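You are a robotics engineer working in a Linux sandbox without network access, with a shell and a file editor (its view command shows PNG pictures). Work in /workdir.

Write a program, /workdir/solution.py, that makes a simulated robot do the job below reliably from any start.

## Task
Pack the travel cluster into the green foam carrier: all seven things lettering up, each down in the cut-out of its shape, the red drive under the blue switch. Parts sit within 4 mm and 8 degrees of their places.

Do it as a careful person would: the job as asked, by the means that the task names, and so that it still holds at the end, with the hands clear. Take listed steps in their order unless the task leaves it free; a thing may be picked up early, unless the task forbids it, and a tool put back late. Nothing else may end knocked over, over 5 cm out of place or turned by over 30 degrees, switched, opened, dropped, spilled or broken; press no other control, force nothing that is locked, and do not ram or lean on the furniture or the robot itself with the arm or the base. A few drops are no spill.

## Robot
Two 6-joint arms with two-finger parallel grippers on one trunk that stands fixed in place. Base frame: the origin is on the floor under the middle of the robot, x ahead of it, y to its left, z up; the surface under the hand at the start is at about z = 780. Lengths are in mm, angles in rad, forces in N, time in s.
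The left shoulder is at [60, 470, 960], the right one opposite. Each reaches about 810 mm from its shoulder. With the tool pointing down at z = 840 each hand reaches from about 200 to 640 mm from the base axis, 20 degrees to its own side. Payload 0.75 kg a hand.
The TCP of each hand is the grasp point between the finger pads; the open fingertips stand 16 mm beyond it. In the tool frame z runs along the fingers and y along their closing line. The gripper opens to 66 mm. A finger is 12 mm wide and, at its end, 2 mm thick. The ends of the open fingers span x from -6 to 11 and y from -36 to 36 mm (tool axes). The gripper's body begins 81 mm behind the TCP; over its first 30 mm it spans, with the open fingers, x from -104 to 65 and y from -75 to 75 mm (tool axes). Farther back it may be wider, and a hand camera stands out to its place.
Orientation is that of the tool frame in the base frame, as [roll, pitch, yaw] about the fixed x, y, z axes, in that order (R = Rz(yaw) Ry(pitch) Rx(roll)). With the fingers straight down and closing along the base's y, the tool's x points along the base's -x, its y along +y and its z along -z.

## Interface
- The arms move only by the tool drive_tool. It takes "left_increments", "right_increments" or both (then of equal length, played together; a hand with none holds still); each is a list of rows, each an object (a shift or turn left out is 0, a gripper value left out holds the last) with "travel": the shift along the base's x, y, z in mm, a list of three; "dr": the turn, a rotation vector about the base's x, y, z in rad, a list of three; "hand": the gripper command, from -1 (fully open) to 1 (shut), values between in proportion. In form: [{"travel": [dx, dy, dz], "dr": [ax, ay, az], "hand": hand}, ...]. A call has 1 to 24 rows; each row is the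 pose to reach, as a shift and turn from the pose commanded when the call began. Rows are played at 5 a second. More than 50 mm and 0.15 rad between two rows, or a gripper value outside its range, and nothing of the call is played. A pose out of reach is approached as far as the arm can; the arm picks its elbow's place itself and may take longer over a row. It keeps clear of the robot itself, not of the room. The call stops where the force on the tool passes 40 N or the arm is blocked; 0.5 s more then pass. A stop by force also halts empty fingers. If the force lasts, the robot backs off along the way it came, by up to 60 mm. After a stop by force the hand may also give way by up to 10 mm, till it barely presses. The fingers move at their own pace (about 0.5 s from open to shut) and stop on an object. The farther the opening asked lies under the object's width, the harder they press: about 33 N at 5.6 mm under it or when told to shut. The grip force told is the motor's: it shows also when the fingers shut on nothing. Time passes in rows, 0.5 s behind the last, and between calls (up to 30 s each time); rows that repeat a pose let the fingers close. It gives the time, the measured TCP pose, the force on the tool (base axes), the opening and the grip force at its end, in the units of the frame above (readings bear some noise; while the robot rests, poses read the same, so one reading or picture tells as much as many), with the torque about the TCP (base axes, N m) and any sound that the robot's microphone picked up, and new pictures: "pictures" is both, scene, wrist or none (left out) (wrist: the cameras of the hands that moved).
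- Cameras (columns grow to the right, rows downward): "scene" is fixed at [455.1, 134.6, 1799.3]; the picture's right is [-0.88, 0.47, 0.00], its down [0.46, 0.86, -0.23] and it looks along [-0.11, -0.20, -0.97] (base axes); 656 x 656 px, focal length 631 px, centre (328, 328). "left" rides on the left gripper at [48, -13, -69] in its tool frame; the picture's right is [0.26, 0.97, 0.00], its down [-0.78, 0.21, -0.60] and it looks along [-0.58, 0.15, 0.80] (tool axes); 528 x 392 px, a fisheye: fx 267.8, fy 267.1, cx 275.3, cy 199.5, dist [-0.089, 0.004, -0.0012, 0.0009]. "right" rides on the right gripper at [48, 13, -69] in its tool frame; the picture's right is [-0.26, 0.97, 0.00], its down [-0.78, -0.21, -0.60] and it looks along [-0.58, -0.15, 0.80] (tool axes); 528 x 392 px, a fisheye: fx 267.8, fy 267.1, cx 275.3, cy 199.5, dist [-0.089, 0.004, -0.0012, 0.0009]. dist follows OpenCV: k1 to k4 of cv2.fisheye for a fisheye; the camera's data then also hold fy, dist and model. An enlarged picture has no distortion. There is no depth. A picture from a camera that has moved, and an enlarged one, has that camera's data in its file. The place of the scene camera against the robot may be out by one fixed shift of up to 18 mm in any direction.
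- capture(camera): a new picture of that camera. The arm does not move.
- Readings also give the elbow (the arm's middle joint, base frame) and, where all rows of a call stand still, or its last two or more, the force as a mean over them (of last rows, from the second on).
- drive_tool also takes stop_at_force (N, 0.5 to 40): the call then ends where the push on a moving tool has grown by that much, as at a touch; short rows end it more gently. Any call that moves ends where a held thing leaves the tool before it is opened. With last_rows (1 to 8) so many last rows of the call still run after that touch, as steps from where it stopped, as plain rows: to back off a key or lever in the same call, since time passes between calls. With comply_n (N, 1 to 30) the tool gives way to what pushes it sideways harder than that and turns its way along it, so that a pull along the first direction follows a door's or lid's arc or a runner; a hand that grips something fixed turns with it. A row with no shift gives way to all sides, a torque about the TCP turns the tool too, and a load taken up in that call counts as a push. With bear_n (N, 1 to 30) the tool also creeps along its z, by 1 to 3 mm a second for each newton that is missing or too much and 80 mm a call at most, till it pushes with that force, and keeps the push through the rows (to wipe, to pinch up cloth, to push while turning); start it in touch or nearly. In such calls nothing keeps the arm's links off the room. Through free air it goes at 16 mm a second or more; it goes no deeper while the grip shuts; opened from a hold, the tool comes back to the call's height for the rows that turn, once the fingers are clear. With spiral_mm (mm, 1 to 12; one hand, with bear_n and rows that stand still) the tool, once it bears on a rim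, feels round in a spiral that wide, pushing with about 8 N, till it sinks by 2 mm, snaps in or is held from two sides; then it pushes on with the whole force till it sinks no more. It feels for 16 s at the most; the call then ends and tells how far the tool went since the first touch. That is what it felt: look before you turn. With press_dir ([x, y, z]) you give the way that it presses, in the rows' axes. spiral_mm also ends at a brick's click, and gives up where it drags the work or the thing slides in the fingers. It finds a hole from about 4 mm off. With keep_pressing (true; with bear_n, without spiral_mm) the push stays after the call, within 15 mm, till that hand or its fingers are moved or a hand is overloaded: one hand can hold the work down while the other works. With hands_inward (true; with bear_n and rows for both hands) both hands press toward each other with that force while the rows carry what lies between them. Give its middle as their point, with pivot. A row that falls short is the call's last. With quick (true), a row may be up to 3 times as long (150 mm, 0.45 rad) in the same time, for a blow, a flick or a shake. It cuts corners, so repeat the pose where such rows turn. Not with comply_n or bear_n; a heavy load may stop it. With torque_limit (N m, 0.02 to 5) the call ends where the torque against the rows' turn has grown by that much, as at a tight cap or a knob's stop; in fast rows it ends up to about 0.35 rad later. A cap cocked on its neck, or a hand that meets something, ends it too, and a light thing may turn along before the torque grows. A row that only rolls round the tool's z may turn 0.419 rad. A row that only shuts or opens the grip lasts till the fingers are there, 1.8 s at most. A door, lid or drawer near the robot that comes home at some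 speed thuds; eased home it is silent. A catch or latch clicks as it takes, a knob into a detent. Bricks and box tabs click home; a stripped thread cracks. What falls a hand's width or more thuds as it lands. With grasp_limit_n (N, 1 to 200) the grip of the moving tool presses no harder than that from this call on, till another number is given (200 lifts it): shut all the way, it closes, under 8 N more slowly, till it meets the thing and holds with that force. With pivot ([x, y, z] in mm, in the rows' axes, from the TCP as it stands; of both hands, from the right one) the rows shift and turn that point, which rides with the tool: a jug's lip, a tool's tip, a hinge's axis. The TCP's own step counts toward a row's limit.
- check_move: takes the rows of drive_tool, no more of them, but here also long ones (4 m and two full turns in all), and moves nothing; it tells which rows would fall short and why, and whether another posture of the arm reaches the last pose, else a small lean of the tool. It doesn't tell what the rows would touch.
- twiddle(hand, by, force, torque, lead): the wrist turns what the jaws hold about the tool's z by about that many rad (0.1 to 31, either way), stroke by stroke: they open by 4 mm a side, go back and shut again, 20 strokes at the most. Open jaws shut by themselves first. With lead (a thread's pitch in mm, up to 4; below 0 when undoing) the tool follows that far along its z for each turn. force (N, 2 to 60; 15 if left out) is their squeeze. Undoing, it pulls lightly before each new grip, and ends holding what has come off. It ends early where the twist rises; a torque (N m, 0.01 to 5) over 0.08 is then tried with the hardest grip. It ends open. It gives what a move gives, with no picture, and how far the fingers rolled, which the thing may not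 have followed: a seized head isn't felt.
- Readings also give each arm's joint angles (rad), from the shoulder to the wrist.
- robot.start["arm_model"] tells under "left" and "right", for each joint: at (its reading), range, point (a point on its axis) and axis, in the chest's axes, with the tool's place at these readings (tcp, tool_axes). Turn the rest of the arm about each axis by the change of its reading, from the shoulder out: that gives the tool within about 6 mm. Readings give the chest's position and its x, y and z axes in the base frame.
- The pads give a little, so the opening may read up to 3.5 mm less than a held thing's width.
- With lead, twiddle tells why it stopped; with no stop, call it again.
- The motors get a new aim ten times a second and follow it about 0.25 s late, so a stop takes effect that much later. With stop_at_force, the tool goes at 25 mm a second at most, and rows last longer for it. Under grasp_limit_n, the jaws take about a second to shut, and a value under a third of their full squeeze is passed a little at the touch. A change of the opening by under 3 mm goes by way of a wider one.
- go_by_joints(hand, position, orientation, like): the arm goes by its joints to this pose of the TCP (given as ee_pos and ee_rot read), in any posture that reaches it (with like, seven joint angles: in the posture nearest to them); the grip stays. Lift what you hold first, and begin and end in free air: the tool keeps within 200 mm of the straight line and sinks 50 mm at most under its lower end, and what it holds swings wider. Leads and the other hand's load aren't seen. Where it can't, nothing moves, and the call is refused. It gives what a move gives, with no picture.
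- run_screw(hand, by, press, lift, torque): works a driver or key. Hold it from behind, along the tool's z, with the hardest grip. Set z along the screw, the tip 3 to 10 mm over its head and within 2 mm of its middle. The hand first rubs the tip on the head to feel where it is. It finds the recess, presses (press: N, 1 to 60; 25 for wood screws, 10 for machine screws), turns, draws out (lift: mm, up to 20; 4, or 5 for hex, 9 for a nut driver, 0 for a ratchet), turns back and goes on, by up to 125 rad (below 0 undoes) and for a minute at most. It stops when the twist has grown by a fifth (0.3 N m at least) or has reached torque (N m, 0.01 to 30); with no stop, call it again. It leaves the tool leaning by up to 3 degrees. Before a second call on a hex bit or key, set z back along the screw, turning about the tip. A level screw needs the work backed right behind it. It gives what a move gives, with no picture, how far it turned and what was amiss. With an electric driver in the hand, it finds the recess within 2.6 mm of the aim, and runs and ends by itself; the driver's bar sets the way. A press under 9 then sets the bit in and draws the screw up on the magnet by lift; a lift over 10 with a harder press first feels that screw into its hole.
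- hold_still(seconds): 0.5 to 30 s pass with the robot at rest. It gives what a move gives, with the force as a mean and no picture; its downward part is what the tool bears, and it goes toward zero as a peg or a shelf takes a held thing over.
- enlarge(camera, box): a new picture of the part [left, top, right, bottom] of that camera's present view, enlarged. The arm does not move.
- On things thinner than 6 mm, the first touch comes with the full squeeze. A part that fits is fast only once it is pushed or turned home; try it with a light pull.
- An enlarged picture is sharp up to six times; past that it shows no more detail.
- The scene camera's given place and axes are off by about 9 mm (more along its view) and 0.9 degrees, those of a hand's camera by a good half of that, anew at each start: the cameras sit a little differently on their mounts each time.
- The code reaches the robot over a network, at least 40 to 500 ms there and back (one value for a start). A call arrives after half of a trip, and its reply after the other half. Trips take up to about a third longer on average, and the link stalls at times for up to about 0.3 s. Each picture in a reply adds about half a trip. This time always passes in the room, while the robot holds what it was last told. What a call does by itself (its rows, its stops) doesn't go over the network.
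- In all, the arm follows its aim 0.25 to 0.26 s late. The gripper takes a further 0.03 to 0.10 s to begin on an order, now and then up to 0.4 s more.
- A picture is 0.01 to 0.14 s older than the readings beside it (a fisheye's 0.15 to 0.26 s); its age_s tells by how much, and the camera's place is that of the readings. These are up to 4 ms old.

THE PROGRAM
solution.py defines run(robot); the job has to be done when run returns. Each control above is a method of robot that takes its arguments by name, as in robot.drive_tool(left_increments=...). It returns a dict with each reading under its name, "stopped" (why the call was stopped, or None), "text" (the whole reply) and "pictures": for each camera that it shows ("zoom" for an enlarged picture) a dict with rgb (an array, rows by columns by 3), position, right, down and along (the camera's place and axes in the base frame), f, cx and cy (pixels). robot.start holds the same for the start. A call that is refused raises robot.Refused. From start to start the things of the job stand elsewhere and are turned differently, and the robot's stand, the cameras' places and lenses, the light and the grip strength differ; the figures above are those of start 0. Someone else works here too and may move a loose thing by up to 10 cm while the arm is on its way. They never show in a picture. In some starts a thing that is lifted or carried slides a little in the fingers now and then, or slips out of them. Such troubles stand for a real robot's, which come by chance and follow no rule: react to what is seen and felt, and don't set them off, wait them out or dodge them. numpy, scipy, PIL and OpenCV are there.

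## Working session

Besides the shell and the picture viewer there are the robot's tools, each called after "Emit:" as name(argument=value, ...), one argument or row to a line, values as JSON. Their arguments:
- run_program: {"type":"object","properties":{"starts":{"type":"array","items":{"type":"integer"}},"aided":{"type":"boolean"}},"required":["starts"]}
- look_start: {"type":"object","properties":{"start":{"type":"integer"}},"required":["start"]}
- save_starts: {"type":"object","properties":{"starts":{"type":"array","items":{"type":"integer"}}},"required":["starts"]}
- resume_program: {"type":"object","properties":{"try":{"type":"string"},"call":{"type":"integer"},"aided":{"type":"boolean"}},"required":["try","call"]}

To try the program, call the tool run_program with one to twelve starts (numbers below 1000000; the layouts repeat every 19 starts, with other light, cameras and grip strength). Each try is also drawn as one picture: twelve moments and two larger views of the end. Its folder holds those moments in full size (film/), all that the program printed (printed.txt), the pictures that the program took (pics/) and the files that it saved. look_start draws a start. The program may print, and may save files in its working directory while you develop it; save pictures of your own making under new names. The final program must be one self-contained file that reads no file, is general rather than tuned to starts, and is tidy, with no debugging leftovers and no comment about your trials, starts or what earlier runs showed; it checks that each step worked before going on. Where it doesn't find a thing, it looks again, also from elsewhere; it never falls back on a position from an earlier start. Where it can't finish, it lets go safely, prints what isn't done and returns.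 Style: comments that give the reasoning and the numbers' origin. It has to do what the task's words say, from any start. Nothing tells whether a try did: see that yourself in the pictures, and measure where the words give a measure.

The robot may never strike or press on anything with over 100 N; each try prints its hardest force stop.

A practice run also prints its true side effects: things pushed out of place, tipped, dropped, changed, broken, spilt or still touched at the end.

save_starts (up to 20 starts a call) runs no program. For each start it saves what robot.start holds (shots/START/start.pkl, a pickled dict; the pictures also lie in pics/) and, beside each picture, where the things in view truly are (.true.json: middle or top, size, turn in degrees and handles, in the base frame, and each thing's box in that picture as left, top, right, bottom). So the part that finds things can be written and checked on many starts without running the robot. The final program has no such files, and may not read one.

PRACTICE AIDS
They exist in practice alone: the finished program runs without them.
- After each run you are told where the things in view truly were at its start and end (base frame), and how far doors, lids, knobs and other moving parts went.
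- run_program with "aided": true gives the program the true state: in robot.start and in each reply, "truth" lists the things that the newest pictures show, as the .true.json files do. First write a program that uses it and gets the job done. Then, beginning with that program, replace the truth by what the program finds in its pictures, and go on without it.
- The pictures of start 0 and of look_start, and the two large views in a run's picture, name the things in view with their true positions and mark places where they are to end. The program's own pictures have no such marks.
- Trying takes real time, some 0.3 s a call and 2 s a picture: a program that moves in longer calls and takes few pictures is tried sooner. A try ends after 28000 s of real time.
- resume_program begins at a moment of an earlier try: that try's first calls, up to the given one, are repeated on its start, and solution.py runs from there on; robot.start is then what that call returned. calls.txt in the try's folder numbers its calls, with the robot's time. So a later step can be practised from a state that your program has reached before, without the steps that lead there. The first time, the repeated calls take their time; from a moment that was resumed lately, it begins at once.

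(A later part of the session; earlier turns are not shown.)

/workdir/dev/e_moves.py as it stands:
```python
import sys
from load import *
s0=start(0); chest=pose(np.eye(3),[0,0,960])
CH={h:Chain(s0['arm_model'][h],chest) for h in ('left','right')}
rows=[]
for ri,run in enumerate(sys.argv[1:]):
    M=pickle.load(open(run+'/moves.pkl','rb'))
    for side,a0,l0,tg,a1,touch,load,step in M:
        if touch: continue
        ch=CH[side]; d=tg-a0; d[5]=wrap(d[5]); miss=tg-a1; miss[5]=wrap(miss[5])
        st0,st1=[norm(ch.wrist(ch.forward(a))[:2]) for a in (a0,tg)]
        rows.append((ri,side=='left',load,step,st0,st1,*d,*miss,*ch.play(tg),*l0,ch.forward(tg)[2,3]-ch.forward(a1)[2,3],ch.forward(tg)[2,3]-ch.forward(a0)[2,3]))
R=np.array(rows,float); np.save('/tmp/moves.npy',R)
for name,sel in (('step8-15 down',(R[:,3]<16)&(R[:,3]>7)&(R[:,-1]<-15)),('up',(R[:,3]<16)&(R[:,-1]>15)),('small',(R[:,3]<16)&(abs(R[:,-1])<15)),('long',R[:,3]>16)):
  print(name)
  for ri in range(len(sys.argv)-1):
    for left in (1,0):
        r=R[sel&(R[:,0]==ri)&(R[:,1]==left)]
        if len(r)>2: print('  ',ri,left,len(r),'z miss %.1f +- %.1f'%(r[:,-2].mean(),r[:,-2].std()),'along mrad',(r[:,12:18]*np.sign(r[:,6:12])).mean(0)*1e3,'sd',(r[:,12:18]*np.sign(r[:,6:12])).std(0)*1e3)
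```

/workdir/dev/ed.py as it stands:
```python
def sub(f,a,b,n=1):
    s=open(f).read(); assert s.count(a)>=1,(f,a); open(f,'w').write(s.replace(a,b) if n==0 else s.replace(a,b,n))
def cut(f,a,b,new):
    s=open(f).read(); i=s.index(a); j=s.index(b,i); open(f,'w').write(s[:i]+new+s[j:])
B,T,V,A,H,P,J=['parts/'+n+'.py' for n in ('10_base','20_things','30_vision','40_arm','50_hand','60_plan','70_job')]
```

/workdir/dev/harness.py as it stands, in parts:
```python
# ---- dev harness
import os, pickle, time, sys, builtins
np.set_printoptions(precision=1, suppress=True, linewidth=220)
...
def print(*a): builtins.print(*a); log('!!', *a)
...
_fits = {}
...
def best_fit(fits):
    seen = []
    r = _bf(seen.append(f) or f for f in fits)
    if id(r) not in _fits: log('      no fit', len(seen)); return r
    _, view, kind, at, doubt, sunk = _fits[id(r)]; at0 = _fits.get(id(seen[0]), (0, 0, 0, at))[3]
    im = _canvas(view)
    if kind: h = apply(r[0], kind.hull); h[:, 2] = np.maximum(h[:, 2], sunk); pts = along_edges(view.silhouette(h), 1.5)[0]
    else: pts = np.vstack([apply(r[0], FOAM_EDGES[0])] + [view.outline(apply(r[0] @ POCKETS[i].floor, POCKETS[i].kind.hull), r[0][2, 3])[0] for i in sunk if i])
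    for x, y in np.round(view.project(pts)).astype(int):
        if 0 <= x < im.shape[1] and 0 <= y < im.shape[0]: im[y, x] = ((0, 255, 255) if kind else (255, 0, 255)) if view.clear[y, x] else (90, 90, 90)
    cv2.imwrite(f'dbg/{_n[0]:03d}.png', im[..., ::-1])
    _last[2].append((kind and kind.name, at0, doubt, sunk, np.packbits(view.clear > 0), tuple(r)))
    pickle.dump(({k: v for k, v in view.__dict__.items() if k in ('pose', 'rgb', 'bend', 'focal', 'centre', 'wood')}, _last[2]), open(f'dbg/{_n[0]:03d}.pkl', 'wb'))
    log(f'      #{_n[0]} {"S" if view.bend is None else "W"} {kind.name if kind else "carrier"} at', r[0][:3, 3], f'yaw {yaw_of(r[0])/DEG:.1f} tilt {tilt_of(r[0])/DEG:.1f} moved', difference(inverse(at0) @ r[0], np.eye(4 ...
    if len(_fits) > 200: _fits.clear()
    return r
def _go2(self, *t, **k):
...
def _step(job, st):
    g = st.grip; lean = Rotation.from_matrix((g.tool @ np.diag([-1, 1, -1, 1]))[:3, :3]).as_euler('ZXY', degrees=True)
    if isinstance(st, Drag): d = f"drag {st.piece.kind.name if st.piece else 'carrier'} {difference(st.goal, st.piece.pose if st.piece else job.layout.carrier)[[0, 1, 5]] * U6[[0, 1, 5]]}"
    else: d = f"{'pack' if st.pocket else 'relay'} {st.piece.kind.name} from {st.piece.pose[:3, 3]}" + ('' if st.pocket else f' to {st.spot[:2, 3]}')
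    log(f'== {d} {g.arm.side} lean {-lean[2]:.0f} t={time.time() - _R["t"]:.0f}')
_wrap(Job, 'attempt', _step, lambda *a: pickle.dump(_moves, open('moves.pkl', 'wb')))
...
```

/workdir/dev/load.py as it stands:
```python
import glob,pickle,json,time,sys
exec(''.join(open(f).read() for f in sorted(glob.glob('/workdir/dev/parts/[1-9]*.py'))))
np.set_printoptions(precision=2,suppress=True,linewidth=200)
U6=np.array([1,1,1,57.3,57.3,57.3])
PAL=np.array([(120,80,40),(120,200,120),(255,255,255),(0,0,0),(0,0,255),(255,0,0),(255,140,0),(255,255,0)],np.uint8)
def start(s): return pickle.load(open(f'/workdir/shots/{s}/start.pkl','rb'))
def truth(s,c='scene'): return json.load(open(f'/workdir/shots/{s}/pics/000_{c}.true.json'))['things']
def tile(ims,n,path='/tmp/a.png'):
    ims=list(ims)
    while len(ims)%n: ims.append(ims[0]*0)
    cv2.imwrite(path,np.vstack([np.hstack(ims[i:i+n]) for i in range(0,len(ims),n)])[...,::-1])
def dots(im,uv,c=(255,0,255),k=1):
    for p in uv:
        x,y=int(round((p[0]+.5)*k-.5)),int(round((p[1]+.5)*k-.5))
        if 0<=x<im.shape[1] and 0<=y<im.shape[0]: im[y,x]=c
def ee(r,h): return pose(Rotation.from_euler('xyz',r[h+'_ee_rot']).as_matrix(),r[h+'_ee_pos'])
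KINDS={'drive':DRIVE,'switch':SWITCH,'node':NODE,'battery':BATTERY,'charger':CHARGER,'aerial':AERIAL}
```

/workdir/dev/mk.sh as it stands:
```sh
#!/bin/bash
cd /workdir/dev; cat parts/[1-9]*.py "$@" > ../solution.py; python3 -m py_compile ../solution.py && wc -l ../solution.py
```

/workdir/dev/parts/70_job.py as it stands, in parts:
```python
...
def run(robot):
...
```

```bash
cd /workdir; for s in 42 43 44 45 46 47 48 49 50 51 52 53; do echo "#### $s  $(stat -c %y runs/018_start$s/log.txt | cut -c12-19)"; grep -E "^==|^!!|inserted False" runs/018_start$s/log.txt | cut -c1-130; cat runs/018_start$s/printed.txt | tail -2; done; dmesg 2>/dev/null | tail -5
```

```text
#### 42  19:00:53
== pack yellow aerial from [371.3  20.4 779.9] left lean -10 t=37
== drag carrier [-120.   20.    0.] left lean 10 t=112
== pack white node from [343.7 288.  779.5] left lean -0 t=152
== relay black charger from [ 458.3 -383.5  779.7] to [354. -80.] right lean -0 t=239
== pack black charger from [354. -80. 780.] left lean -20 t=829
== drag carrier [ -80. -100.   15.] left lean -0 t=910
#### 43  19:00:53
== pack yellow aerial from [ 393.1 -367.9  779.8] right lean -10 t=39
!! the right arm was stopped: stopped in row 8 (right hand): the held thing left the tool; the commanded pose is now the measured 
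== pack orange battery from [ 259.4 -124.1  779.4] left lean -26 t=70
== pack yellow aerial from [ 393.4 -370.3  779.8] right lean 10 t=163
== pack black charger from [ 320.9 -250.9  779.8] right lean -26 t=791
the right arm was stopped: stopped in row 8 (right hand): the held thing left the tool; the commanded pose is now the measured one
#### 44  18:49:08
== pack red drive from [302.   68.1 779.4] left lean -0 t=37
== pack blue switch from [445.3 396.7 778.6] left lean -0 t=119
== pack white node from [296.8 408.5 779.6] left lean -0 t=184
#### 45  19:00:50
== pack white node from [373.6 306.2 780. ] left lean -0 t=39
== relay white node from [ 556.7 -194.5  779.3] to [370.   0.] right lean -10 t=124
== pack white node from [370.   0. 780.] left lean -0 t=170
== relay red drive from [ 391.7 -191.3  779.3] to [ 386. -240.] right lean -0 t=800
== drag carrier [-120.  -60.  -45.] left lean -0 t=844
== pack black charger from [ 352.7 -364.2  779.8] right lean 10 t=883
#### 46  18:51:45
== relay orange battery from [ 350.  -372.9  779.1] to [306. -32.] right lean -0 t=94
== pack orange battery from [306. -32. 780.] left lean -0 t=141
== drag carrier [-40.  20.  30.] left lean -0 t=221
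== pack yellow aerial from [ 530.5 -263.5  779.7] right lean -0 t=380
#### 47  19:00:51
== pack white node from [ 409.1 -172.3  779.6] right lean -10 t=39
== pack white node from [312.9 232.6 780. ] left lean -10 t=123
== relay red drive from [ 515.4 -165.4  779. ] to [ 562. -240.] right lean -0 t=319
== drag carrier [-100.  -60.  -45.] right lean -26 t=796
== pack orange battery from [ 477.1 -404.5  779.2] right lean -0 t=839
#### 48  19:13:16
== pack white node from [299.2 398.8 779.8] left lean -0 t=38
== pack black charger from [ 450.7 -332.7  779.9] right lean -10 t=118
== drag carrier [-60. -60.   0.] left lean -0 t=206
== pack yellow aerial from [ 335.2 -151.   779.8] right lean -0 t=365
== pack orange battery from [ 448.8 -174.4  779.2] right lean -20 t=859
== pack red drive from [ 325.8 -321.3  779. ] right lean -20 t=1376
== pack blue switch from [468.6 399.8 780.4] left lean -0 t=1448
== relay white node from [535.  -39.6 779.7] to [ 306. -128.] right lean -20 t=1518
== pack white node from [ 306. -128.  780.] left lean -26 t=1556
== drag carrier [37.2 32.3  4.1] left lean -0 t=1635
!! All seven things are packed.
All seven things are packed.
#### 49  18:51:50
== pack white node from [ 515.7 -458.6  779.5] right lean -10 t=38
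== drag carrier [-100.  -40.  -45.] right lean -0 t=131
== pack orange battery from [ 517.1 -334.5  779.4] right lean -0 t=170
== pack white node from [541.1 122.4 779.7] left lean -20 t=379
!! the white node lies elsewhere than was planned for
the white node lies elsewhere than was planned for
#### 50  18:51:51
== relay red drive from [413.6 -36.8 779. ] to [418. -32.] right lean -10 t=38
== pack red drive from [418. -32. 780.] left lean -26 t=81
== pack blue switch from [529.4 271.6 778.9] left lean -26 t=169
#### 51  19:07:38
== drag white node [-75.1  93.6   0. ] left lean -38 t=66
== pack white node from [278.4 273.  779.7] left lean -0 t=101
== pack black charger from [ 447.8 -319.4  780.1] right lean -0 t=169
  -- inserted False
== pack yellow aerial from [ 377.1 -413.1  779.8] right lean -0 t=834
!! the yellow aerial lies elsewhere than was planned for
== pack yellow aerial from [ 361.2 -483.5  779.3] right lean -10 t=853
the yellow aerial lies elsewhere than was planned for
#### 52  19:00:53
== drag carrier [-100. -120.   45.] left lean -10 t=43
== pack red drive from [ 332.8 -271.6  779.3] right lean -0 t=90
== pack black charger from [ 346.7 -362.2  780.1] right lean -0 t=172
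== pack yellow aerial from [ 422.6 -383.6  779.9] right lean -0 t=815
#### 53  19:00:51
== pack white node from [285.4  96.1 779.6] left lean -0 t=39
== pack orange battery from [ 473.3 -282.9  779.8] right lean -0 t=117
== pack black charger from [ 368.6 -427.9  780. ] right lean -0 t=187
== pack yellow aerial from [294.6 -45.9 779.8] right lean -0 t=845
== pack red drive from [ 301.4 -316.5  779.3] right lean -10 t=909
```

```bash
cd /workdir/dev; cat e_plan.py; python3 - <<'EOF'
import resource,subprocess
for c in (['python3','-c','from load import *'],['python3','e_plan.py','[1,4,10]']):
    print(subprocess.run(c,capture_output=True,text=True).stdout[-1500:]); print(resource.getrusage(resource.RUSAGE_CHILDREN).ru_maxrss/1024,'MB')
EOF
```

```text
exec(open('/workdir/dev/load.py').read())
class FA(Arm):
    def __init__(s,r,side,rng,err):
        s.side=side; s.chain=Chain(r['arm_model'][side],pose(np.transpose(r["chest axes"]), r["chest position"]))
        s.turn_error=rng.normal(size=3)*err*DEG; s.height_error=0
def sim(s,seed=0,err=0,jit=0,verbose=True):
    rng=np.random.default_rng(seed); r=start(s); T=truth(s%19); L=Layout(); cl=[]
    for t in T:
        if 'yaw' not in t: continue
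        at=level(*t['centre'][:2],TABLE,t['yaw']*DEG)
        if 'carrier' in t['name']: L.carrier=raised(at,34)
        else:
            k=[v for k,v in KINDS.items() if k in t['name']]
            if k: L.loose.append(Piece(k[0],at))
            else: cl.append(apply(at,along_edges(rounded_ring(*t['size'][:2],1,0),8)[0]))
    L.clutter=np.vstack(cl+[np.c_[np.full(60,715),np.linspace(-400,0,60),np.full(60,TABLE)]]); L.note_start(); home=L.carrier
    if jit:
        i=rng.integers(7); p=L.loose[i]
        for _ in range(100):
            a=rng.uniform(0,6.28); q=shifted(p.pose@level(0,0,0,rng.normal()*.4),rng.uniform(30,100)*np.array([np.cos(a),np.sin(a),0]))
            o=apply(q,footprint(p.kind))
            if L.overhang(o)<20 and min(gap_to(o,*x) for x in L.pieces(but=p))>12 and L.clutter_gap(o)>12: L.loose[i]=Piece(p.kind,q); break
    P=Planner([FA(r,h,rng,err) for h in('left','right')],L); out=[]; t0=time.time(); nd=nr=0
    for n in range(25):
        if len(L.packed)==7: break
        st=P.next_step()
        if st is None: out.append('STUCK '+str([p.kind.name for p in L.loose])); break
        if isinstance(st,Drag) and st.piece:
            L.loose=[p for p in L.loose if p is not st.piece]+[Piece(st.piece.kind,st.goal)]
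            out.append(f"PULL{st.grip.arm.side[0]}{difference(st.goal,st.piece.pose)[:2].round()}{(Rotation.from_matrix((st.grip.tool@np.diag([-1,1,-1,1]))[:3,:3]).as_euler('ZXY',degrees=True)).round()}")
        elif isinstance(st,Drag):
            d=difference(st.goal,L.carrier)*U6; out.append(f"DRAG{st.grip.arm.side[0]}({d[0]:.0f},{d[1]:.0f},{d[5]:.0f};{tilt_of(st.grip.tool@np.diag([1,-1,-1,1]))/DEG:.0f})"); nd+=1
            L.carrier=shifted(st.goal@level(0,0,0,rng.normal()*2*DEG*(err>0)),np.r_[rng.normal(size=2)*5*(err>0),0])
        else:
            L.loose=[p for p in L.loose if p is not st.piece]; sn=[LEANS[st.grip.name[2]]/DEG,0]
            o=f"{st.piece.kind.name.split()[1][:2]}:{st.grip.arm.side[0]}{sn[0]:.0f}"+(f"/{sn[1]:.0f}" if sn[1] else '')
            if st.pocket: L.packed.append(st.pocket)
            else: L.loose.append(Piece(st.piece.kind,shifted(st.spot,np.r_[rng.normal(size=2)*4*(err>0),0]))); o+=f">({st.spot[0,3]:.0f},{st.spot[1,3]:.0f})"; P.set_downs[st.piece.kind]+=1; nr+=1
            out.append(o)
    for _ in range(3):
      if len(L.packed)==7 and L.astray(L.carrier)>0.8:
        st=P.way_home()
        if st is None: out.append('NOHOME')
        else: L.carrier=st.goal; out.append(f'home({L.astray(st.goal):.1f})')
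    print(s,'OK ' if len(L.packed)==7 else 'BAD',f'd{nd} r{nr} {time.time()-t0:.0f}s',' '.join(out) if verbose or len(L.packed)<7 else out[-1],flush=True)
if __name__=='__main__':
    a=sys.argv[1:]
    for s in eval(a[0]): sim(s,*[eval(x) for x in a[1:]])

124.98046875 MB
1 OK  d1 r1 7s no:l0 ba:l-20 no:r-26 ae:r-10>(434,-32) ae:l-20 DRAGl(-80,-140,-15;10) dr:r-10 sw:l-10 ch:r-20 home(0.0)
4 OK  d2 r1 10s ae:l-10 DRAGl(-100,40,15;10) no:l-10 ch:r-10>(338,32) ch:l0 DRAGl(-80,-100,0;0) no:r-10 dr:r-20 sw:l0 ba:r-26 home(0.0)
10 OK  d1 r1 5s no:l0 ch:r-10 DRAGl(-60,-60,0;0) ae:r0 ba:r-10 dr:r-10 sw:l0 no:r-26>(466,48) no:l-10 home(0.0)

159.11328125 MB
```

```bash
cd /workdir/dev; python3 - <<'EOF'
from ed import *
f='harness.py'
sub(f,"    if len(_fits) > 200: _fits.clear()\n","    keep = _fits[id(r)]; _fits.clear(); _fits[id(r)] = keep\n")
sub(f,"""t={time.time() - _R["t"]:.0f}')""","""t={time.time() - _R["t"]:.0f} cpu={time.process_time():.0f} mem={resource.getrusage(0).ru_maxrss >> 10}')""")
sub(f,"import os, pickle,","import os, resource, pickle,")
EOF
./mk.sh harness.py; cd ..; grep -E "^==|   rel|  --" runs/018_start51/log.txt | grep -B7 -A12 "inserted False" | cut -c1-110; grep -E "^==|   rel|  --" runs/018_start48/log.txt | cut -c1-72 | head -60; python3 dev/e_moves.py runs/018_start{42,45,48,53} | cut -c1-40 | head -28
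```

```text
1698 ../solution.py
  -- insert corner [1 1]
   rel [ -8.9  -0.8  42.  -10.   10.1   0.2] gap [10.9  2.6] depth -34.3 held [ 5.9 -0.1 -1.3] err [ 1.4 -0.9 
   rel [ -3.1  -3.3  14.2 -10.1  10.5   0.2] gap [5.1 5.2] depth -6.4 held [ 5.9 -0.1 -1.3] err [ 1.4 -0.6 -1.
   rel [ -3.1  -2.9   3.6 -10.5  10.5  -0. ] gap [5.  4.8] depth 4.3 held [ 5.9 -0.1 -1.3] err [ 1.4 -0.8 -1.3
   rel [  0.6  -2.9   0.8 -10.3  11.   -0. ] gap [1.3 4.8] depth 7.3 held [ 5.9 -0.1 -1.3] err [ 1.3 -0.7 -1.3
   rel [  1.5  -5.    4.5 -10.5  -0.2  -0.7] gap [-0.6  6.9] depth -0.6 held [ 5.9 -0.1 -1.3] err [ 1.5 -0.6 -
   rel [  2.2  -5.3   3.8 -10.8  -0.3  -0.4] gap [-1.1  7. ] depth 0.1 held [ 5.9 -0.1 -1.3] err [ 1.5 -0.6 -1
  -- inserted False
  -- insert corner [-1  1]
   rel [  4.8  -3.8  48.8 -10.2 -10.9  -0. ] gap [6.8 5.7] depth -40.8 held [ 5.9 -0.1 -1.3] err [ 1.7 -0.5 -1
   rel [  2.7  -2.5  20.1 -10.5 -10.6  -0.1] gap [4.6 4.4] depth -12.1 held [ 5.9 -0.1 -1.3] err [ 1.6 -0.5 -1
   rel [  3.2  -2.3   2.4 -10.5 -10.6  -0.1] gap [5.2 4.1] depth 5.6 held [ 5.9 -0.1 -1.3] err [ 1.6 -0.6 -1.3
   rel [ -1.2  -1.6   3.8 -10.4 -10.8  -0.2] gap [0.8 3.5] depth 4.3 held [ 5.9 -0.1 -1.3] err [ 1.6 -0.5 -1.3
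   rel [ -1.2   0.2  -2.9 -10.4  -0.1   0. ] gap [-0.1  1.3] depth 7.0 held [ 5.9 -0.1 -1.3] err [ 1.5 -0.7 -1
   rel [ -1.2   0.9  -0.4 -10.5  -0.2   0. ] gap [-0.   0.7] depth 4.5 held [ 5.9 -0.1 -1.3] err [ 1.6 -0.6 -1
   rel [ -1.3   1.2 -10.3  -0.2  -0.1  -0.1] gap [-0.  -0.1] depth 10.4 held [ 5.9 -0.1 -1.3] err [ 1.5 -0.4 -
  -- inserted True
== pack yellow aerial from [ 377.1 -413.1  779.8] right lean -0 t=834
== pack yellow aerial from [ 361.2 -483.5  779.3] right lean -10 t=853
  -- insert corner [ 0 -1]
== pack white node from [299.2 398.8 779.8] left lean -0 t=38
  -- insert corner [-1  1]
   rel [  3.6  -1.8  42.3 -11.2  -5.    0.4] gap [5. 4.] depth -35.2 hel
   rel [  4.6  -3.6  19.1 -12.1  -5.9   0.4] gap [6.1 5.9] depth -11.0 h
   rel [  2.2  -1.3   1.2 -12.2  -5.8  -0.1] gap [3.9 3.3] depth 6.8 hel
   rel [ -1.3   0.2   2.8 -11.8  -5.9  -0.3] gap [0.4 1.6] depth 5.2 hel
   rel [ -1.3  -0.1  -3.1 -11.8  -0.3  -0.3] gap [0.  1.5] depth 7.2 hel
   rel [ -1.3   0.5  -0.5 -12.5   0.   -0.4] gap [0.  0.9] depth 4.6 hel
   rel [ -1.3   0.9 -10.8  -0.4  -0.7  -0.5] gap [ 0.1 -0.1] depth 11.4 
  -- inserted True
== pack black charger from [ 450.7 -332.7  779.9] right lean -10 t=118
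  -- insert corner [-1  1]
   rel [  4.8  -0.3  41.8  -8.8 -12.9  -0.1] gap [7.  2.1] depth -33.5 h
   rel [ -0.   -2.6  19.9 -10.3 -10.1  -0. ] gap [1.9 4.5] depth -12.1 h
   rel [  5.   -1.6   0.5 -10.5 -10.7  -0.2] gap [7.  3.4] depth 7.6 hel
   rel [ -0.5  -0.1  -0.2  -9.9 -11.1  -0.1] gap [1.6 2. ] depth 8.2 hel
   rel [-1.1 -1.4 -4.5 -9.8  0.1  0.1] gap [0.  2.9] depth 8.2 held [ 2.
   rel [  1.3   0.8  -0.2 -11.1   0.1   0.1] gap [2.5 0.9] depth 4.4 hel
   rel [  1.3   0.8  -0.2 -11.1   0.1   0.2] gap [2.4 0.9] depth 4.4 hel
   rel [  1.3   0.9   0.1 -10.9   0.2   0.1] gap [2.5 0.7] depth 4.0 hel
   rel [  1.3   1.1 -11.3  -0.6  -0.6   0.1] gap [2.4 0.2] depth 11.7 he
  -- inserted True
== drag carrier [-60. -60.   0.] left lean -0 t=206
== pack yellow aerial from [ 335.2 -151.   779.8] right lean -0 t=365
  -- insert corner [ 0 -1]
   rel [ 3.9  1.8 48.1 18.  -1.7 -1.2] gap [26.2  4.2] depth -40.4 held 
   rel [ 1.1  2.6 18.6 17.9 -0.2 -0.7] gap [26.2  5. ] depth -10.9 held 
   rel [-0.4  0.8 -0.2 18.2  0.1 -0.2] gap [26.2  3.2] depth 8.0 held [3
   rel [-1.  -1.4  5.  18.5 -0.1  0.1] gap [26.2  1.1] depth 3.0 held [3
   rel [ -0.9  -0.9 -10.7   0.7   0.7   0.6] gap [26.2  0.3] depth 11.1 
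  -- inserted True
== pack orange battery from [ 448.8 -174.4  779.2] right lean -20 t=859
  -- insert corner [-1 -1]
   rel [ 3.3 -3.9 47.1 16.8 -5.2 -1.6] gap [ 4.6 -0.2] depth -39.5 held 
   rel [ 3.4  2.4 17.2 15.9 -4.9 -0.3] gap [4.9 4.9] depth -9.9 held [3.
   rel [ 2.6  2.8  1.2 16.  -4.6 -0.2] gap [4.1 5.2] depth 5.9 held [3.8
   rel [-1.   4.   3.4 15.9 -5.4  0.4] gap [0.6 6. ] depth 4.3 held [3.8
   rel [-1.   7.8 -1.3 16.2 -0.   0.7] gap [0.4 9. ] depth 4.8 held [3.8
   rel [-1.   0.  -2.9 16.4  0.2  0.3] gap [0.3 1.5] depth 6.1 held [3.8
   rel [ -0.9   0.5 -10.3   0.    0.5   0.9] gap [0.5 0.9] depth 9.9 hel
  -- inserted True
== pack red drive from [ 325.8 -321.3  779. ] right lean -20 t=1376
  -- insert corner [ 1 -1]
   rel [ 2.8  6.5 46.4 10.5  2.7 -0.7] gap [-1.2  7.8] depth -40.7 held 
   rel [-3.5  5.  19.8 10.   6.5 -0.9] gap [5.5 6.4] depth -11.9 held [ 
   rel [-2.6  1.4  2.2 10.8  6.6  0.1] gap [4.3 3.5] depth 6.0 held [ 2.
   rel [ 1.3  0.2  5.4 10.5  6.6  0.2] gap [0.3 2.2] depth 2.7 held [ 2.
   rel [ 1.  -0.1 -2.4 10.6  0.4  0.6] gap [0.  1.8] depth 6.7 held [ 2.
   rel [ 1.1 -0.6 -1.  10.8  0.5  0. ] gap [0.1 1. ] depth 5.4 held [ 2.
   rel [ 1.1 -1.1 -4.   0.6  0.8 -0. ] gap [0.1 0.1] depth 4.7 held [ 2.
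  -- inserted True
== pack blue switch from [468.6 399.8 780.4] left lean -0 t=1448
  -- insert corner [1 1]
   rel [ 0.3 -4.  46.  -7.7  4.5 -0.1] gap [1.2 5.8] depth -38.6 held [6
   rel [-3.  -3.6 17.5 -8.3  5.2  0.1] gap [4.6 5.4] depth -9.3 held [6.
   rel [-2.  -3.   2.9 -8.4  5.   0.2] gap [3.7 4.7] depth 5.3 held [6.3
   rel [ 1.2 -1.7  2.2 -8.2  4.8  0.3] gap [0.5 3.2] depth 5.7 held [6.3
   rel [ 1.2  0.5 -2.9 -8.2 -0.2 -0. ] gap [-0.1  0.9] depth 6.7 held [6
   rel [ 1.2  1.  -0.3 -8.6  0.1  0. ] gap [-0.   0.5] depth 4.5 held [6
   rel [  1.3   1.3 -10.5  -0.4   0.    0. ] gap [-0.1 -0.1] depth 10.7 
step8-15 down
   0 1 13 z miss -0.3 +- 1.5 along mrad 
   1 1 8 z miss -1.1 +- 1.7 along mrad [
   1 0 4 z miss -0.7 +- 1.3 along mrad [
   2 1 13 z miss -0.4 +- 3.1 along mrad 
   2 0 14 z miss -1.2 +- 1.4 along mrad 
   3 1 3 z miss -2.1 +- 0.8 along mrad [
   3 0 9 z miss -1.3 +- 1.2 along mrad [
up
   0 1 8 z miss 0.9 +- 1.7 along mrad [-
   1 1 5 z miss 1.0 +- 1.0 along mrad [-
   1 0 4 z miss 1.2 +- 0.4 along mrad [ 
   2 1 8 z miss 2.3 +- 0.8 along mrad [-
   2 0 10 z miss 0.9 +- 2.1 along mrad [
   3 0 6 z miss 2.8 +- 0.8 along mrad [-
small
   0 1 6 z miss 0.8 +- 1.6 along mrad [ 
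   2 0 5 z miss 1.0 +- 1.2 along mrad [ 
long
   0 1 16 z miss -0.0 +- 10.4 along mrad
   0 0 6 z miss -0.9 +- 8.3 along mrad [
   1 1 11 z miss 0.3 +- 10.7 along mrad 
   1 0 9 z miss -0.2 +- 10.4 along mrad 
   2 1 16 z miss -0.5 +- 9.6 along mrad 
   2 0 18 z miss 0.6 +- 10.7 along mrad 
   3 1 6 z miss -0.7 +- 9.8 along mrad [
   3 0 12 z miss 0.0 +- 9.0 along mrad [
```

Emit:
run_program(
  starts=[61,62,64,65,66,68,69,70],
)

```text
start 61: the program ran to its end; ended at 764 s after 359 calls; force stops 0; side effects: none; picture: runs/019_start61/film.png
truly, at the start (base frame, mm): green foam carrier middle [579.0, 94.0, 797.0], turned 67.0 degrees; red pocket drive middle [361.0, -218.0, 788.0], turned -56.0 degrees; blue pocket switch middle [473.0, 386.0, 791.0], turned -27.0 degrees; white slim node middle [344.0, 289.0, 791.0], turned -8.0 degrees; white slim node middle [580.0, -171.0, 791.0], turned 77.0 degrees; orange battery middle [473.0, -276.0, 792.0], turned 137.0 degrees; black charger middle [461.0, -383.0, 794.0], turned 1.0 degrees; yellow puck aerial middle [371.0, 21.0, 791.0], turned 86.0 degrees; foam wedge middle [606.0, -263.0, 789.0], turned -90.0 degrees; thin foam sliver middle [670.0, -315.0, 781.0], turned -90.0 degrees
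truly, at the end (base frame, mm): green foam carrier middle [536.0, 68.0, 797.0], turned 54.0 degrees; blue pocket switch middle [527.0, 97.0, 813.0], turned -126.0 degrees; white slim node middle [493.0, 10.0, 814.0], turned -36.0 degrees; white slim node middle [458.0, -39.0, 814.0], turned 144.0 degrees; orange battery middle [587.0, 54.0, 813.0], turned -126.0 degrees; black charger middle [636.0, 143.0, 811.0], turned 54.0 degrees; yellow puck aerial middle [580.0, 185.0, 813.0], turned 153.0 degrees
truly, parts that move: charge level button slides from 0 (shut) to 1 (open) mm: -0 at the start, -0 to -0 on the way, -0 at the end
the yellow aerial lies elsewhere than was planned for
the right arm was stopped: stopped in row 1 (right hand): the held thing left the tool; the commanded pose is now the measured one
the right arm was stopped: stopped in row 21 (right hand): the held thing left the tool; the commanded pose is now the measured one
All seven things are packed.

start 62: the program ran to its end; ended at 720 s after 352 calls; force stops 0; side effects: none; picture: runs/019_start62/film.png
truly, at the start (base frame, mm): green foam carrier middle [489.0, 34.0, 797.0], turned 166.0 degrees; red pocket drive middle [434.0, -290.0, 788.0], turned -174.0 degrees; blue pocket switch middle [483.0, 348.0, 791.0], turned -75.0 degrees; white slim node middle [421.0, 228.0, 791.0], turned -142.0 degrees; white slim node middle [330.0, -171.0, 791.0], turned -80.0 degrees; orange battery middle [262.0, -135.0, 792.0], turned 76.0 degrees; black charger middle [328.0, -260.0, 794.0], turned -98.0 degrees; yellow puck aerial middle [403.0, -376.0, 791.0], turned 68.0 degrees; foam wedge middle [556.0, -263.0, 789.0], turned -90.0 degrees; thin foam sliver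 middle [620.0, -315.0, 781.0], turned -90.0 degrees; router lead usb plug middle [715.0, -90.0, 784.0], turned 37.0 degrees
truly, at the end (base frame, mm): green foam carrier middle [440.0, -57.0, 797.0], turned 117.0 degrees; blue pocket switch middle [409.0, -49.0, 813.0], turned -63.0 degrees; white slim node middle [498.0, -174.0, 814.0], turned -153.0 degrees; white slim node middle [470.0, -120.0, 814.0], turned -153.0 degrees; orange battery middle [474.0, -16.0, 813.0], turned 117.0 degrees; black charger middle [417.0, 67.0, 811.0], turned 27.0 degrees; yellow puck aerial middle [355.0, 34.0, 813.0], turned 107.0 degrees
truly, parts that move: charge level button slides from 0 (shut) to 1 (open) mm: -0 at the start, -0 to -0 on the way, -0 at the end
All seven things are packed.

start 64: the program ran to its end; ended at 621 s after 327 calls; force stops 0; side effects: none; picture: runs/019_start64/film.png
truly, at the start (base frame, mm): green foam carrier middle [527.0, 67.0, 797.0], turned -34.0 degrees; red pocket drive middle [389.0, -188.0, 788.0], turned 67.0 degrees; blue pocket switch middle [512.0, 312.0, 791.0], turned 106.0 degrees; white slim node middle [377.0, 308.0, 791.0], turned 105.0 degrees; white slim node middle [554.0, -194.0, 791.0], turned -20.0 degrees; orange battery middle [438.0, -402.0, 792.0], turned -55.0 degrees; black charger middle [348.0, -362.0, 794.0], turned 41.0 degrees; yellow puck aerial middle [305.0, -187.0, 791.0], turned 161.0 degrees; foam wedge middle [556.0, -313.0, 789.0], turned -90.0 degrees
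truly, at the end (base frame, mm): green foam carrier middle [490.0, 38.0, 797.0], turned -54.0 degrees; blue pocket switch middle [520.0, 36.0, 813.0], turned 126.0 degrees; white slim node middle [414.0, 143.0, 814.0], turned 36.0 degrees; white slim node middle [450.0, 97.0, 814.0], turned 37.0 degrees; orange battery middle [461.0, -6.0, 813.0], turned 125.0 degrees; black charger middle [529.0, -81.0, 811.0], turned 126.0 degrees; yellow puck aerial middle [587.0, -40.0, 813.0], turned -177.0 degrees
truly, parts that move: charge level button slides from 0 (shut) to 1 (open) mm: -0 at the start, -0 to -0 on the way, -0 at the end
the white node lies elsewhere than was planned for
All seven things are packed.

start 65: the program ran to its end; ended at 506 s after 263 calls; force stops 0; side effects: none; picture: runs/019_start65/film.png
truly, at the start (base frame, mm): green foam carrier middle [469.0, 61.0, 797.0], turned 164.0 degrees; red pocket drive middle [404.0, -173.0, 788.0], turned -70.0 degrees; blue pocket switch middle [457.0, 276.0, 791.0], turned 94.0 degrees; white slim node middle [348.0, 305.0, 791.0], turned -176.0 degrees; white slim node middle [295.0, -118.0, 791.0], turned 149.0 degrees; orange battery middle [351.0, -373.0, 792.0], turned -172.0 degrees; black charger middle [479.0, -176.0, 794.0], turned 11.0 degrees; yellow puck aerial middle [531.0, -263.0, 791.0], turned 80.0 degrees; foam wedge middle [556.0, -363.0, 789.0], turned -90.0 degrees
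truly, at the end (base frame, mm): green foam carrier middle [474.0, 57.0, 797.0], turned -174.0 degrees; blue pocket switch middle [455.0, 32.0, 813.0], turned -173.0 degrees; white slim node middle [543.0, 66.0, 814.0], turned -84.0 degrees; white slim node middle [603.0, 72.0, 814.0], turned 96.0 degrees; orange battery middle [449.0, 105.0, 813.0], turned 6.0 degrees; black charger middle [349.0, 80.0, 811.0], turned -84.0 degrees; yellow puck aerial middle [358.0, 9.0, 813.0], turned 127.0 degrees
truly, parts that move: charge level button slides from 0 (shut) to 1 (open) mm: -0 at the start, -0 to -0 on the way, -0 at the end
All seven things are packed.

start 66: the program ran to its end; ended at 524 s after 268 calls; force stops 0; side effects: none; picture: runs/019_start66/film.png
truly, at the start (base frame, mm): green foam carrier middle [510.0, 17.0, 797.0], turned -2.0 degrees; red pocket drive middle [520.0, -163.0, 788.0], turned -17.0 degrees; blue pocket switch middle [437.0, 181.0, 791.0], turned 143.0 degrees; white slim node middle [314.0, 230.0, 791.0], turned -149.0 degrees; white slim node middle [413.0, -173.0, 791.0], turned -50.0 degrees; orange battery middle [482.0, -405.0, 792.0], turned 125.0 degrees; black charger middle [308.0, -190.0, 794.0], turned 118.0 degrees; yellow puck aerial middle [435.0, -283.0, 791.0], turned -24.0 degrees; foam wedge middle [556.0, -413.0, 789.0], turned -90.0 degrees; router lead usb plug middle [715.0, -240.0, 784.0], turned 37.0 degrees; thin foam sliver middle [620.0, -466.0, 781.0], turned -90.0 degrees
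truly, at the end (base frame, mm): green foam carrier middle [493.0, 21.0, 797.0], turned -11.0 degrees; blue pocket switch middle [515.0, 39.0, 813.0], turned -11.0 degrees; white slim node middle [422.0, 33.0, 814.0], turned -101.0 degrees; white slim node middle [364.0, 45.0, 814.0], turned 79.0 degrees; orange battery middle [504.0, -32.0, 813.0], turned 171.0 degrees; black charger middle [604.0, -37.0, 811.0], turned 170.0 degrees; yellow puck aerial middle [617.0, 31.0, 813.0], turned -172.0 degrees
truly, parts that move: charge level button slides from 0 (shut) to 1 (open) mm: -0 at the start, -0 to -0 on the way, -0 at the end
All seven things are packed.

start 68: the program ran to its end; ended at 560 s after 284 calls; force stops 0; side effects: none; picture: runs/019_start68/film.png
truly, at the start (base frame, mm): green foam carrier middle [542.0, -63.0, 797.0], turned 7.0 degrees; red pocket drive middle [327.0, -336.0, 788.0], turned -54.0 degrees; blue pocket switch middle [347.0, 127.0, 791.0], turned 18.0 degrees; white slim node middle [540.0, 121.0, 791.0], turned -152.0 degrees; white slim node middle [511.0, -459.0, 791.0], turned -114.0 degrees; orange battery middle [513.0, -336.0, 792.0], turned 135.0 degrees; black charger middle [359.0, -234.0, 794.0], turned -131.0 degrees; yellow puck aerial middle [359.0, -448.0, 791.0], turned 137.0 degrees; foam wedge middle [606.0, -363.0, 789.0], turned -90.0 degrees
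truly, at the end (base frame, mm): green foam carrier middle [536.0, -58.0, 797.0], turned 3.0 degrees; red pocket drive middle [554.0, -34.0, 793.0], turned 3.0 degrees; blue pocket switch middle [554.0, -34.0, 813.0], turned 3.0 degrees; white slim node middle [405.0, -66.0, 814.0], turned 93.0 degrees; white slim node middle [464.0, -63.0, 814.0], turned -87.0 degrees; orange battery middle [560.0, -107.0, 813.0], turned -176.0 degrees; black charger middle [658.0, -90.0, 811.0], turned 3.0 degrees; yellow puck aerial middle [654.0, -19.0, 813.0], turned 46.0 degrees
truly, parts that move: charge level button slides from 0 (shut) to 1 (open) mm: -0 at the start, -0 to -0 on the way, -0 at the end
the white node lies elsewhere than was planned for
the right arm was stopped: stopped in row 3 (right hand): the held thing left the tool; the commanded pose is now the measured one
All seven things are packed.

start 69: the program ran to its end; ended at 753 s after 326 calls; force stops 0; side effects: none; picture: runs/019_start69/film.png
truly, at the start (base frame, mm): green foam carrier middle [600.0, 121.0, 797.0], turned -179.0 degrees; red pocket drive middle [414.0, -35.0, 788.0], turned -61.0 degrees; blue pocket switch middle [527.0, 273.0, 791.0], turned 171.0 degrees; white slim node middle [436.0, 283.0, 791.0], turned 91.0 degrees; white slim node middle [445.0, -154.0, 791.0], turned -22.0 degrees; orange battery middle [431.0, -383.0, 792.0], turned 68.0 degrees; black charger middle [502.0, -69.0, 794.0], turned 97.0 degrees; yellow puck aerial middle [615.0, -81.0, 791.0], turned 40.0 degrees
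truly, at the end (base frame, mm): green foam carrier middle [589.0, 142.0, 797.0], turned -164.0 degrees; red pocket drive middle [575.0, 112.0, 793.0], turned 16.0 degrees; blue pocket switch middle [575.0, 114.0, 813.0], turned -164.0 degrees; white slim node middle [657.0, 162.0, 814.0], turned 106.0 degrees; white slim node middle [714.0, 178.0, 814.0], turned -74.0 degrees; orange battery middle [555.0, 185.0, 813.0], turned -163.0 degrees; black charger middle [464.0, 145.0, 811.0], turned 103.0 degrees; yellow puck aerial middle [483.0, 77.0, 813.0], turned 107.0 degrees
truly, parts that move: charge level button slides from 0 (shut) to 1 (open) mm: -0 at the start, -0 to -0 on the way, -0 at the end
the black charger lies elsewhere than was planned for
All seven things are packed.

start 70: the program ran to its end; ended at 421 s after 238 calls; force stops 0; side effects: none; picture: runs/019_start70/film.png
truly, at the start (base frame, mm): green foam carrier middle [415.0, 55.0, 797.0], turned -90.0 degrees; red pocket drive middle [354.0, -271.0, 788.0], turned 109.0 degrees; blue pocket switch middle [382.0, 300.0, 791.0], turned 34.0 degrees; white slim node middle [280.0, 279.0, 791.0], turned -73.0 degrees; white slim node middle [623.0, 62.0, 791.0], turned 90.0 degrees; orange battery middle [554.0, -189.0, 792.0], turned 65.0 degrees; black charger middle [449.0, -315.0, 794.0], turned -148.0 degrees; yellow puck aerial middle [376.0, -409.0, 791.0], turned -14.0 degrees; foam wedge middle [556.0, -313.0, 789.0], turned -90.0 degrees; router lead usb plug middle [715.0, -140.0, 784.0], turned 37.0 degrees
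truly, at the end (base frame, mm): green foam carrier middle [415.0, 54.0, 797.0], turned -90.0 degrees; blue pocket switch middle [438.0, 33.0, 813.0], turned 90.0 degrees; white slim node middle [417.0, 125.0, 814.0], turned 179.0 degrees; white slim node middle [415.0, 186.0, 814.0], turned 0.0 degrees; orange battery middle [365.0, 35.0, 813.0], turned 89.0 degrees; black charger middle [378.0, -65.0, 811.0], turned -91.0 degrees; yellow puck aerial middle [449.0, -67.0, 813.0], turned -14.0 degrees
truly, parts that move: charge level button slides from 0 (shut) to 1 (open) mm: -0 at the start, -0 to -0 on the way, -0 at the end
the right arm was stopped: stopped in row 9 (right hand): the held thing left the tool; the commanded pose is now the measured one
All seven things are packed.
```

```bash
cd /workdir; for s in 61 62 64 65 66 68 69 70; do echo "#### $s"; grep -E "^==|^!!|inserted False" runs/019_start$s/log.txt | cut -c1-125 | sed 's/ cpu=/ c/; s/ mem=/ m/; s/== //; s/white //;s/yellow //;s/black //;s/orange //;s/blue //;s/red //'; done; ls runs/019_start61/film
```

```text
#### 61
pack aerial from [369.6  20.1 779.9] left lean -10 t=40 c5 m176
!! the aerial lies elsewhere than was planned for
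pack aerial from [329.3 -40.4 779.6] left lean 10 t=60 c9 m179
drag carrier [-120.   20.    0.] left lean -0 t=137 c12 m179
pack node from [341.5 287.3 779.9] left lean -0 t=174 c15 m179
relay charger from [ 458.7 -384.2  780. ] to [354. -80.] right lean -0 t=257 c18 m179
pack charger from [354. -80. 780.] left lean -20 t=300 c21 m183
drag carrier [ -80. -100.   15.] left lean -0 t=379 c25 m183
pack node from [ 578.1 -170.8  780. ] right lean -10 t=416 c28 m183
pack drive from [ 357.2 -218.2  779.2] right lean -20 t=482 c30 m183
pack switch from [470.5 383.2 779.5] left lean -0 t=557 c33 m183
pack battery from [ 470.1 -276.2  779.4] right lean -26 t=636 c36 m183
!! the right arm was stopped: stopped in row 1 (right hand): the held thing left the tool; the commanded pose is now the meas
pack battery from [ 471.6 -276.   779.5] right lean -26 t=683 c37 m183
!! the right arm was stopped: stopped in row 21 (right hand): the held thing left the tool; the commanded pose is now the mea
drag carrier [-20. -60.   0.] left lean -0 t=729 c38 m183
pack battery from [ 404.9 -273.   779.6] right lean -20 t=774 c39 m183
drag carrier [181.4  91.1 -20.1] left lean -10 t=909 c42 m183
drag carrier [52.1 35.7 11.5] left lean -10 t=961 c43 m183
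drag carrier [47.4 32.6 12.5] left lean -10 t=991 c43 m183
drag carrier [45.7 29.5 13. ] left lean -10 t=1021 c45 m183
!! All seven things are packed.
#### 62
pack aerial from [ 407.8 -371.   779.9] right lean -10 t=39 c4 m168
  -- inserted False
pack battery from [ 264.2 -131.1  779.6] left lean -26 t=135 c7 m168
drag carrier [-60. -80. -30.] left lean -0 t=240 c10 m168
drag carrier [-40. -80. -30.] left lean -0 t=276 c13 m168
pack charger from [ 330.2 -255.8  780.1] right lean -20 t=308 c16 m168
drag carrier [-60. -40. -45.] right lean -0 t=388 c19 m168
relay node from [420.1 232.9 779.9] to [290. -80.] left lean -20 t=424 c22 m168
drag carrier [-20.   0. -30.] right lean -0 t=454 c24 m168
pack node from [290. -80. 780.] right lean -0 t=479 c25 m168
pack drive from [ 437.6 -285.4  779.2] right lean -10 t=537 c28 m168
pack switch from [481.4 353.6 779.4] left lean -10 t=614 c31 m168
pack node from [ 331.8 -167.2  779.7] right lean -0 t=712 c34 m168
drag carrier [79.6 50.1 53.9] left lean -0 t=814 c36 m168
drag carrier [49.  90.9 48.7] left lean -0 t=894 c37 m168
drag carrier [47.8 92.2 48.7] left lean -0 t=934 c38 m168
drag carrier [47.8 92.2 48.7] left lean -0 t=968 c40 m168
!! All seven things are packed.
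#### 64
pack node from [378.  306.8 779.7] left lean -0 t=40 c5 m202
!! the node lies elsewhere than was planned for
pack node from [283.2 307.7 779.5] left lean -10 t=67 c9 m202
relay node from [ 553.6 -195.8  779.7] to [386. -16.] right lean -0 t=157 c14 m202
pack node from [386. -16. 780.] left lean -10 t=213 c17 m202
relay drive from [ 388.3 -191.9  779.3] to [ 386. -224.] right lean -0 t=293 c21 m202
drag carrier [-120.  -40.  -45.] left lean -0 t=328 c24 m202
pack charger from [ 346.4 -363.8  779.9] right lean 10 t=361 c26 m202
drag carrier [-80.   0. -30.] left lean 10 t=435 c29 m202
pack aerial from [ 305.4 -187.8  779.8] right lean -0 t=462 c30 m202
pack battery from [ 436.9 -404.1  779.9] right lean -10 t=508 c32 m202
pack drive from [ 386. -224.  780.] right lean -20 t=582 c35 m202
pack switch from [512.6 311.5 778.6] left lean -0 t=676 c37 m202
drag carrier [121.8   9.   33. ] left lean 10 t=765 c40 m202
drag carrier [50.9 19.9 27. ] left lean -0 t=805 c41 m202
drag carrier [36.9 27.2 22.4] left lean -0 t=837 c42 m202
drag carrier [38.5 27.2 21.5] left lean -0 t=911 c43 m202
!! All seven things are packed.
#### 65
relay battery from [ 343.5 -372.   779.6] to [306. -32.] right lean -0 t=34 c4 m168
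pack battery from [306. -32. 780.] left lean -0 t=84 c7 m168
drag carrier [-20.  20.  45.] left lean -0 t=164 c10 m172
pack aerial from [ 526.3 -264.8  779.8] right lean -0 t=199 c12 m173
pack charger from [ 475.8 -176.6  780.2] right lean -10 t=265 c15 m176
pack node from [354.2 304.6 779.5] left lean -20 t=337 c18 m180
pack drive from [ 399.2 -171.1  778.9] right lean -20 t=405 c21 m180
pack switch from [461.9 274.1 779.1] left lean -10 t=465 c24 m180
pack node from [ 292.4 -115.2  779.9] left lean -26 t=531 c27 m181
drag carrier [ 17.9   5.8 -34. ] left lean -0 t=628 c29 m181
!! All seven things are packed.
#### 66
pack node from [ 410.9 -174.4  779.4] right lean -10 t=39 c5 m170
pack node from [310.5 230.1 780.3] left lean -10 t=132 c9 m204
relay drive from [ 519.  -165.1  779.1] to [ 562. -240.] right lean -0 t=213 c12 m211
drag carrier [-100.  -60.  -45.] right lean -26 t=261 c15 m211
pack battery from [ 481.7 -406.5  780.2] right lean -0 t=305 c17 m211
pack charger from [ 305.6 -190.9  780. ] right lean -0 t=379 c19 m211
pack aerial from [ 434.2 -283.4  779.7] right lean -10 t=444 c22 m211
pack drive from [ 562. -240.  780.] right lean -0 t=502 c24 m211
pack switch from [434.6 180.7 778.7] left lean -20 t=575 c27 m211
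drag carrier [82.8 64.5 43.9] right lean -20 t=688 c29 m211
!! All seven things are packed.
#### 68
pack node from [ 516.4 -461.8  780.4] right lean -10 t=37 c5 m194
!! the node lies elsewhere than was planned for
pack node from [ 559.  -436.2  775.1] right lean 10 t=56 c9 m203
drag carrier [-100.  -40.  -30.] right lean -0 t=141 c13 m210
pack battery from [ 518.1 -337.   779.9] right lean -0 t=178 c16 m210
pack drive from [ 330.3 -339.6  779.4] right lean -10 t=257 c20 m210
pack charger from [ 362.6 -235.1  779.7] right lean -10 t=329 c23 m210
pack node from [542.4 121.9 779. ] left lean -20 t=406 c27 m210
pack aerial from [ 363.7 -451.   779.9] right lean -26 t=472 c30 m210
relay switch from [349.3 127.1 778.6] to [370.  96.] left lean -0 t=536 c32 m210
pack switch from [370.  96. 780.] right lean -20 t=568 c34 m210
!! the right arm was stopped: stopped in row 3 (right hand): the held thing left the tool; the commanded pose is now the meas
pack switch from [368.7  92.  778.5] right lean -26 t=615 c35 m210
drag carrier [89.7 26.1 23.7] right lean -20 t=715 c37 m210
!! All seven things are packed.
#### 69
relay drive from [412.2 -39.  779.2] to [418. -48.] right lean -0 t=37 c4 m170
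pack drive from [418. -48. 780.] left lean -26 t=90 c7 m170
pack switch from [522.9 271.7 778.4] left lean -26 t=178 c10 m170
relay charger from [500.6 -69.8 779.4] to [402. -16.] right lean -10 t=269 c14 m170
!! the charger lies elsewhere than was planned for
pack charger from [454.7 -24.6 783.5] left lean -20 t=294 c16 m170
relay battery from [ 433.1 -383.6  779.5] to [402. -48.] right lean -0 t=379 c20 m170
pack battery from [402. -48. 780.] left lean -20 t=414 c23 m170
drag carrier [-60.  20.  45.] left lean -0 t=494 c26 m170
pack aerial from [612.7 -79.9 779.5] right lean -33 t=536 c29 m176
drag carrier [-20.  20.  30.] left lean -0 t=645 c32 m176
pack node from [431.1 280.8 779.8] left lean -20 t=694 c34 m176
relay node from [ 444.9 -155.3  779.6] to [402. -80.] right lean -0 t=787 c37 m176
pack node from [402. -80. 780.] left lean -26 t=867 c39 m176
drag carrier [ 57.   -1.3 -38.6] left lean -0 t=935 c41 m176
!! All seven things are packed.
#### 70
drag node [-75.2  93.5   0. ] left lean -38 t=34 c4 m154
pack node from [276.6 272.7 779.7] left lean -0 t=71 c6 m165
pack charger from [ 450.8 -320.6  779.8] right lean -0 t=147 c10 m170
pack aerial from [ 380.1 -414.5  779.9] right lean -0 t=219 c13 m170
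pack battery from [ 554.4 -195.   779.8] right lean -10 t=276 c16 m170
!! the right arm was stopped: stopped in row 9 (right hand): the held thing left the tool; the commanded pose is now the meas
pack battery from [ 562.  -194.5  779.8] right lean 10 t=311 c18 m170
pack node from [552.4 137.3 780. ] left lean -10 t=378 c22 m170
pack drive from [ 355.1 -278.1  779.4] right lean -20 t=440 c24 m170
pack switch from [378.8 294.5 779.1] left lean -10 t=504 c27 m170
!! All seven things are packed.
00_0s.png
01_40s.png
02_87s.png
03_118s.png
04_182s.png
05_260s.png
06_364s.png
07_478s.png
08_538s.png
09_601s.png
10_674s.png
11_764s.png
```

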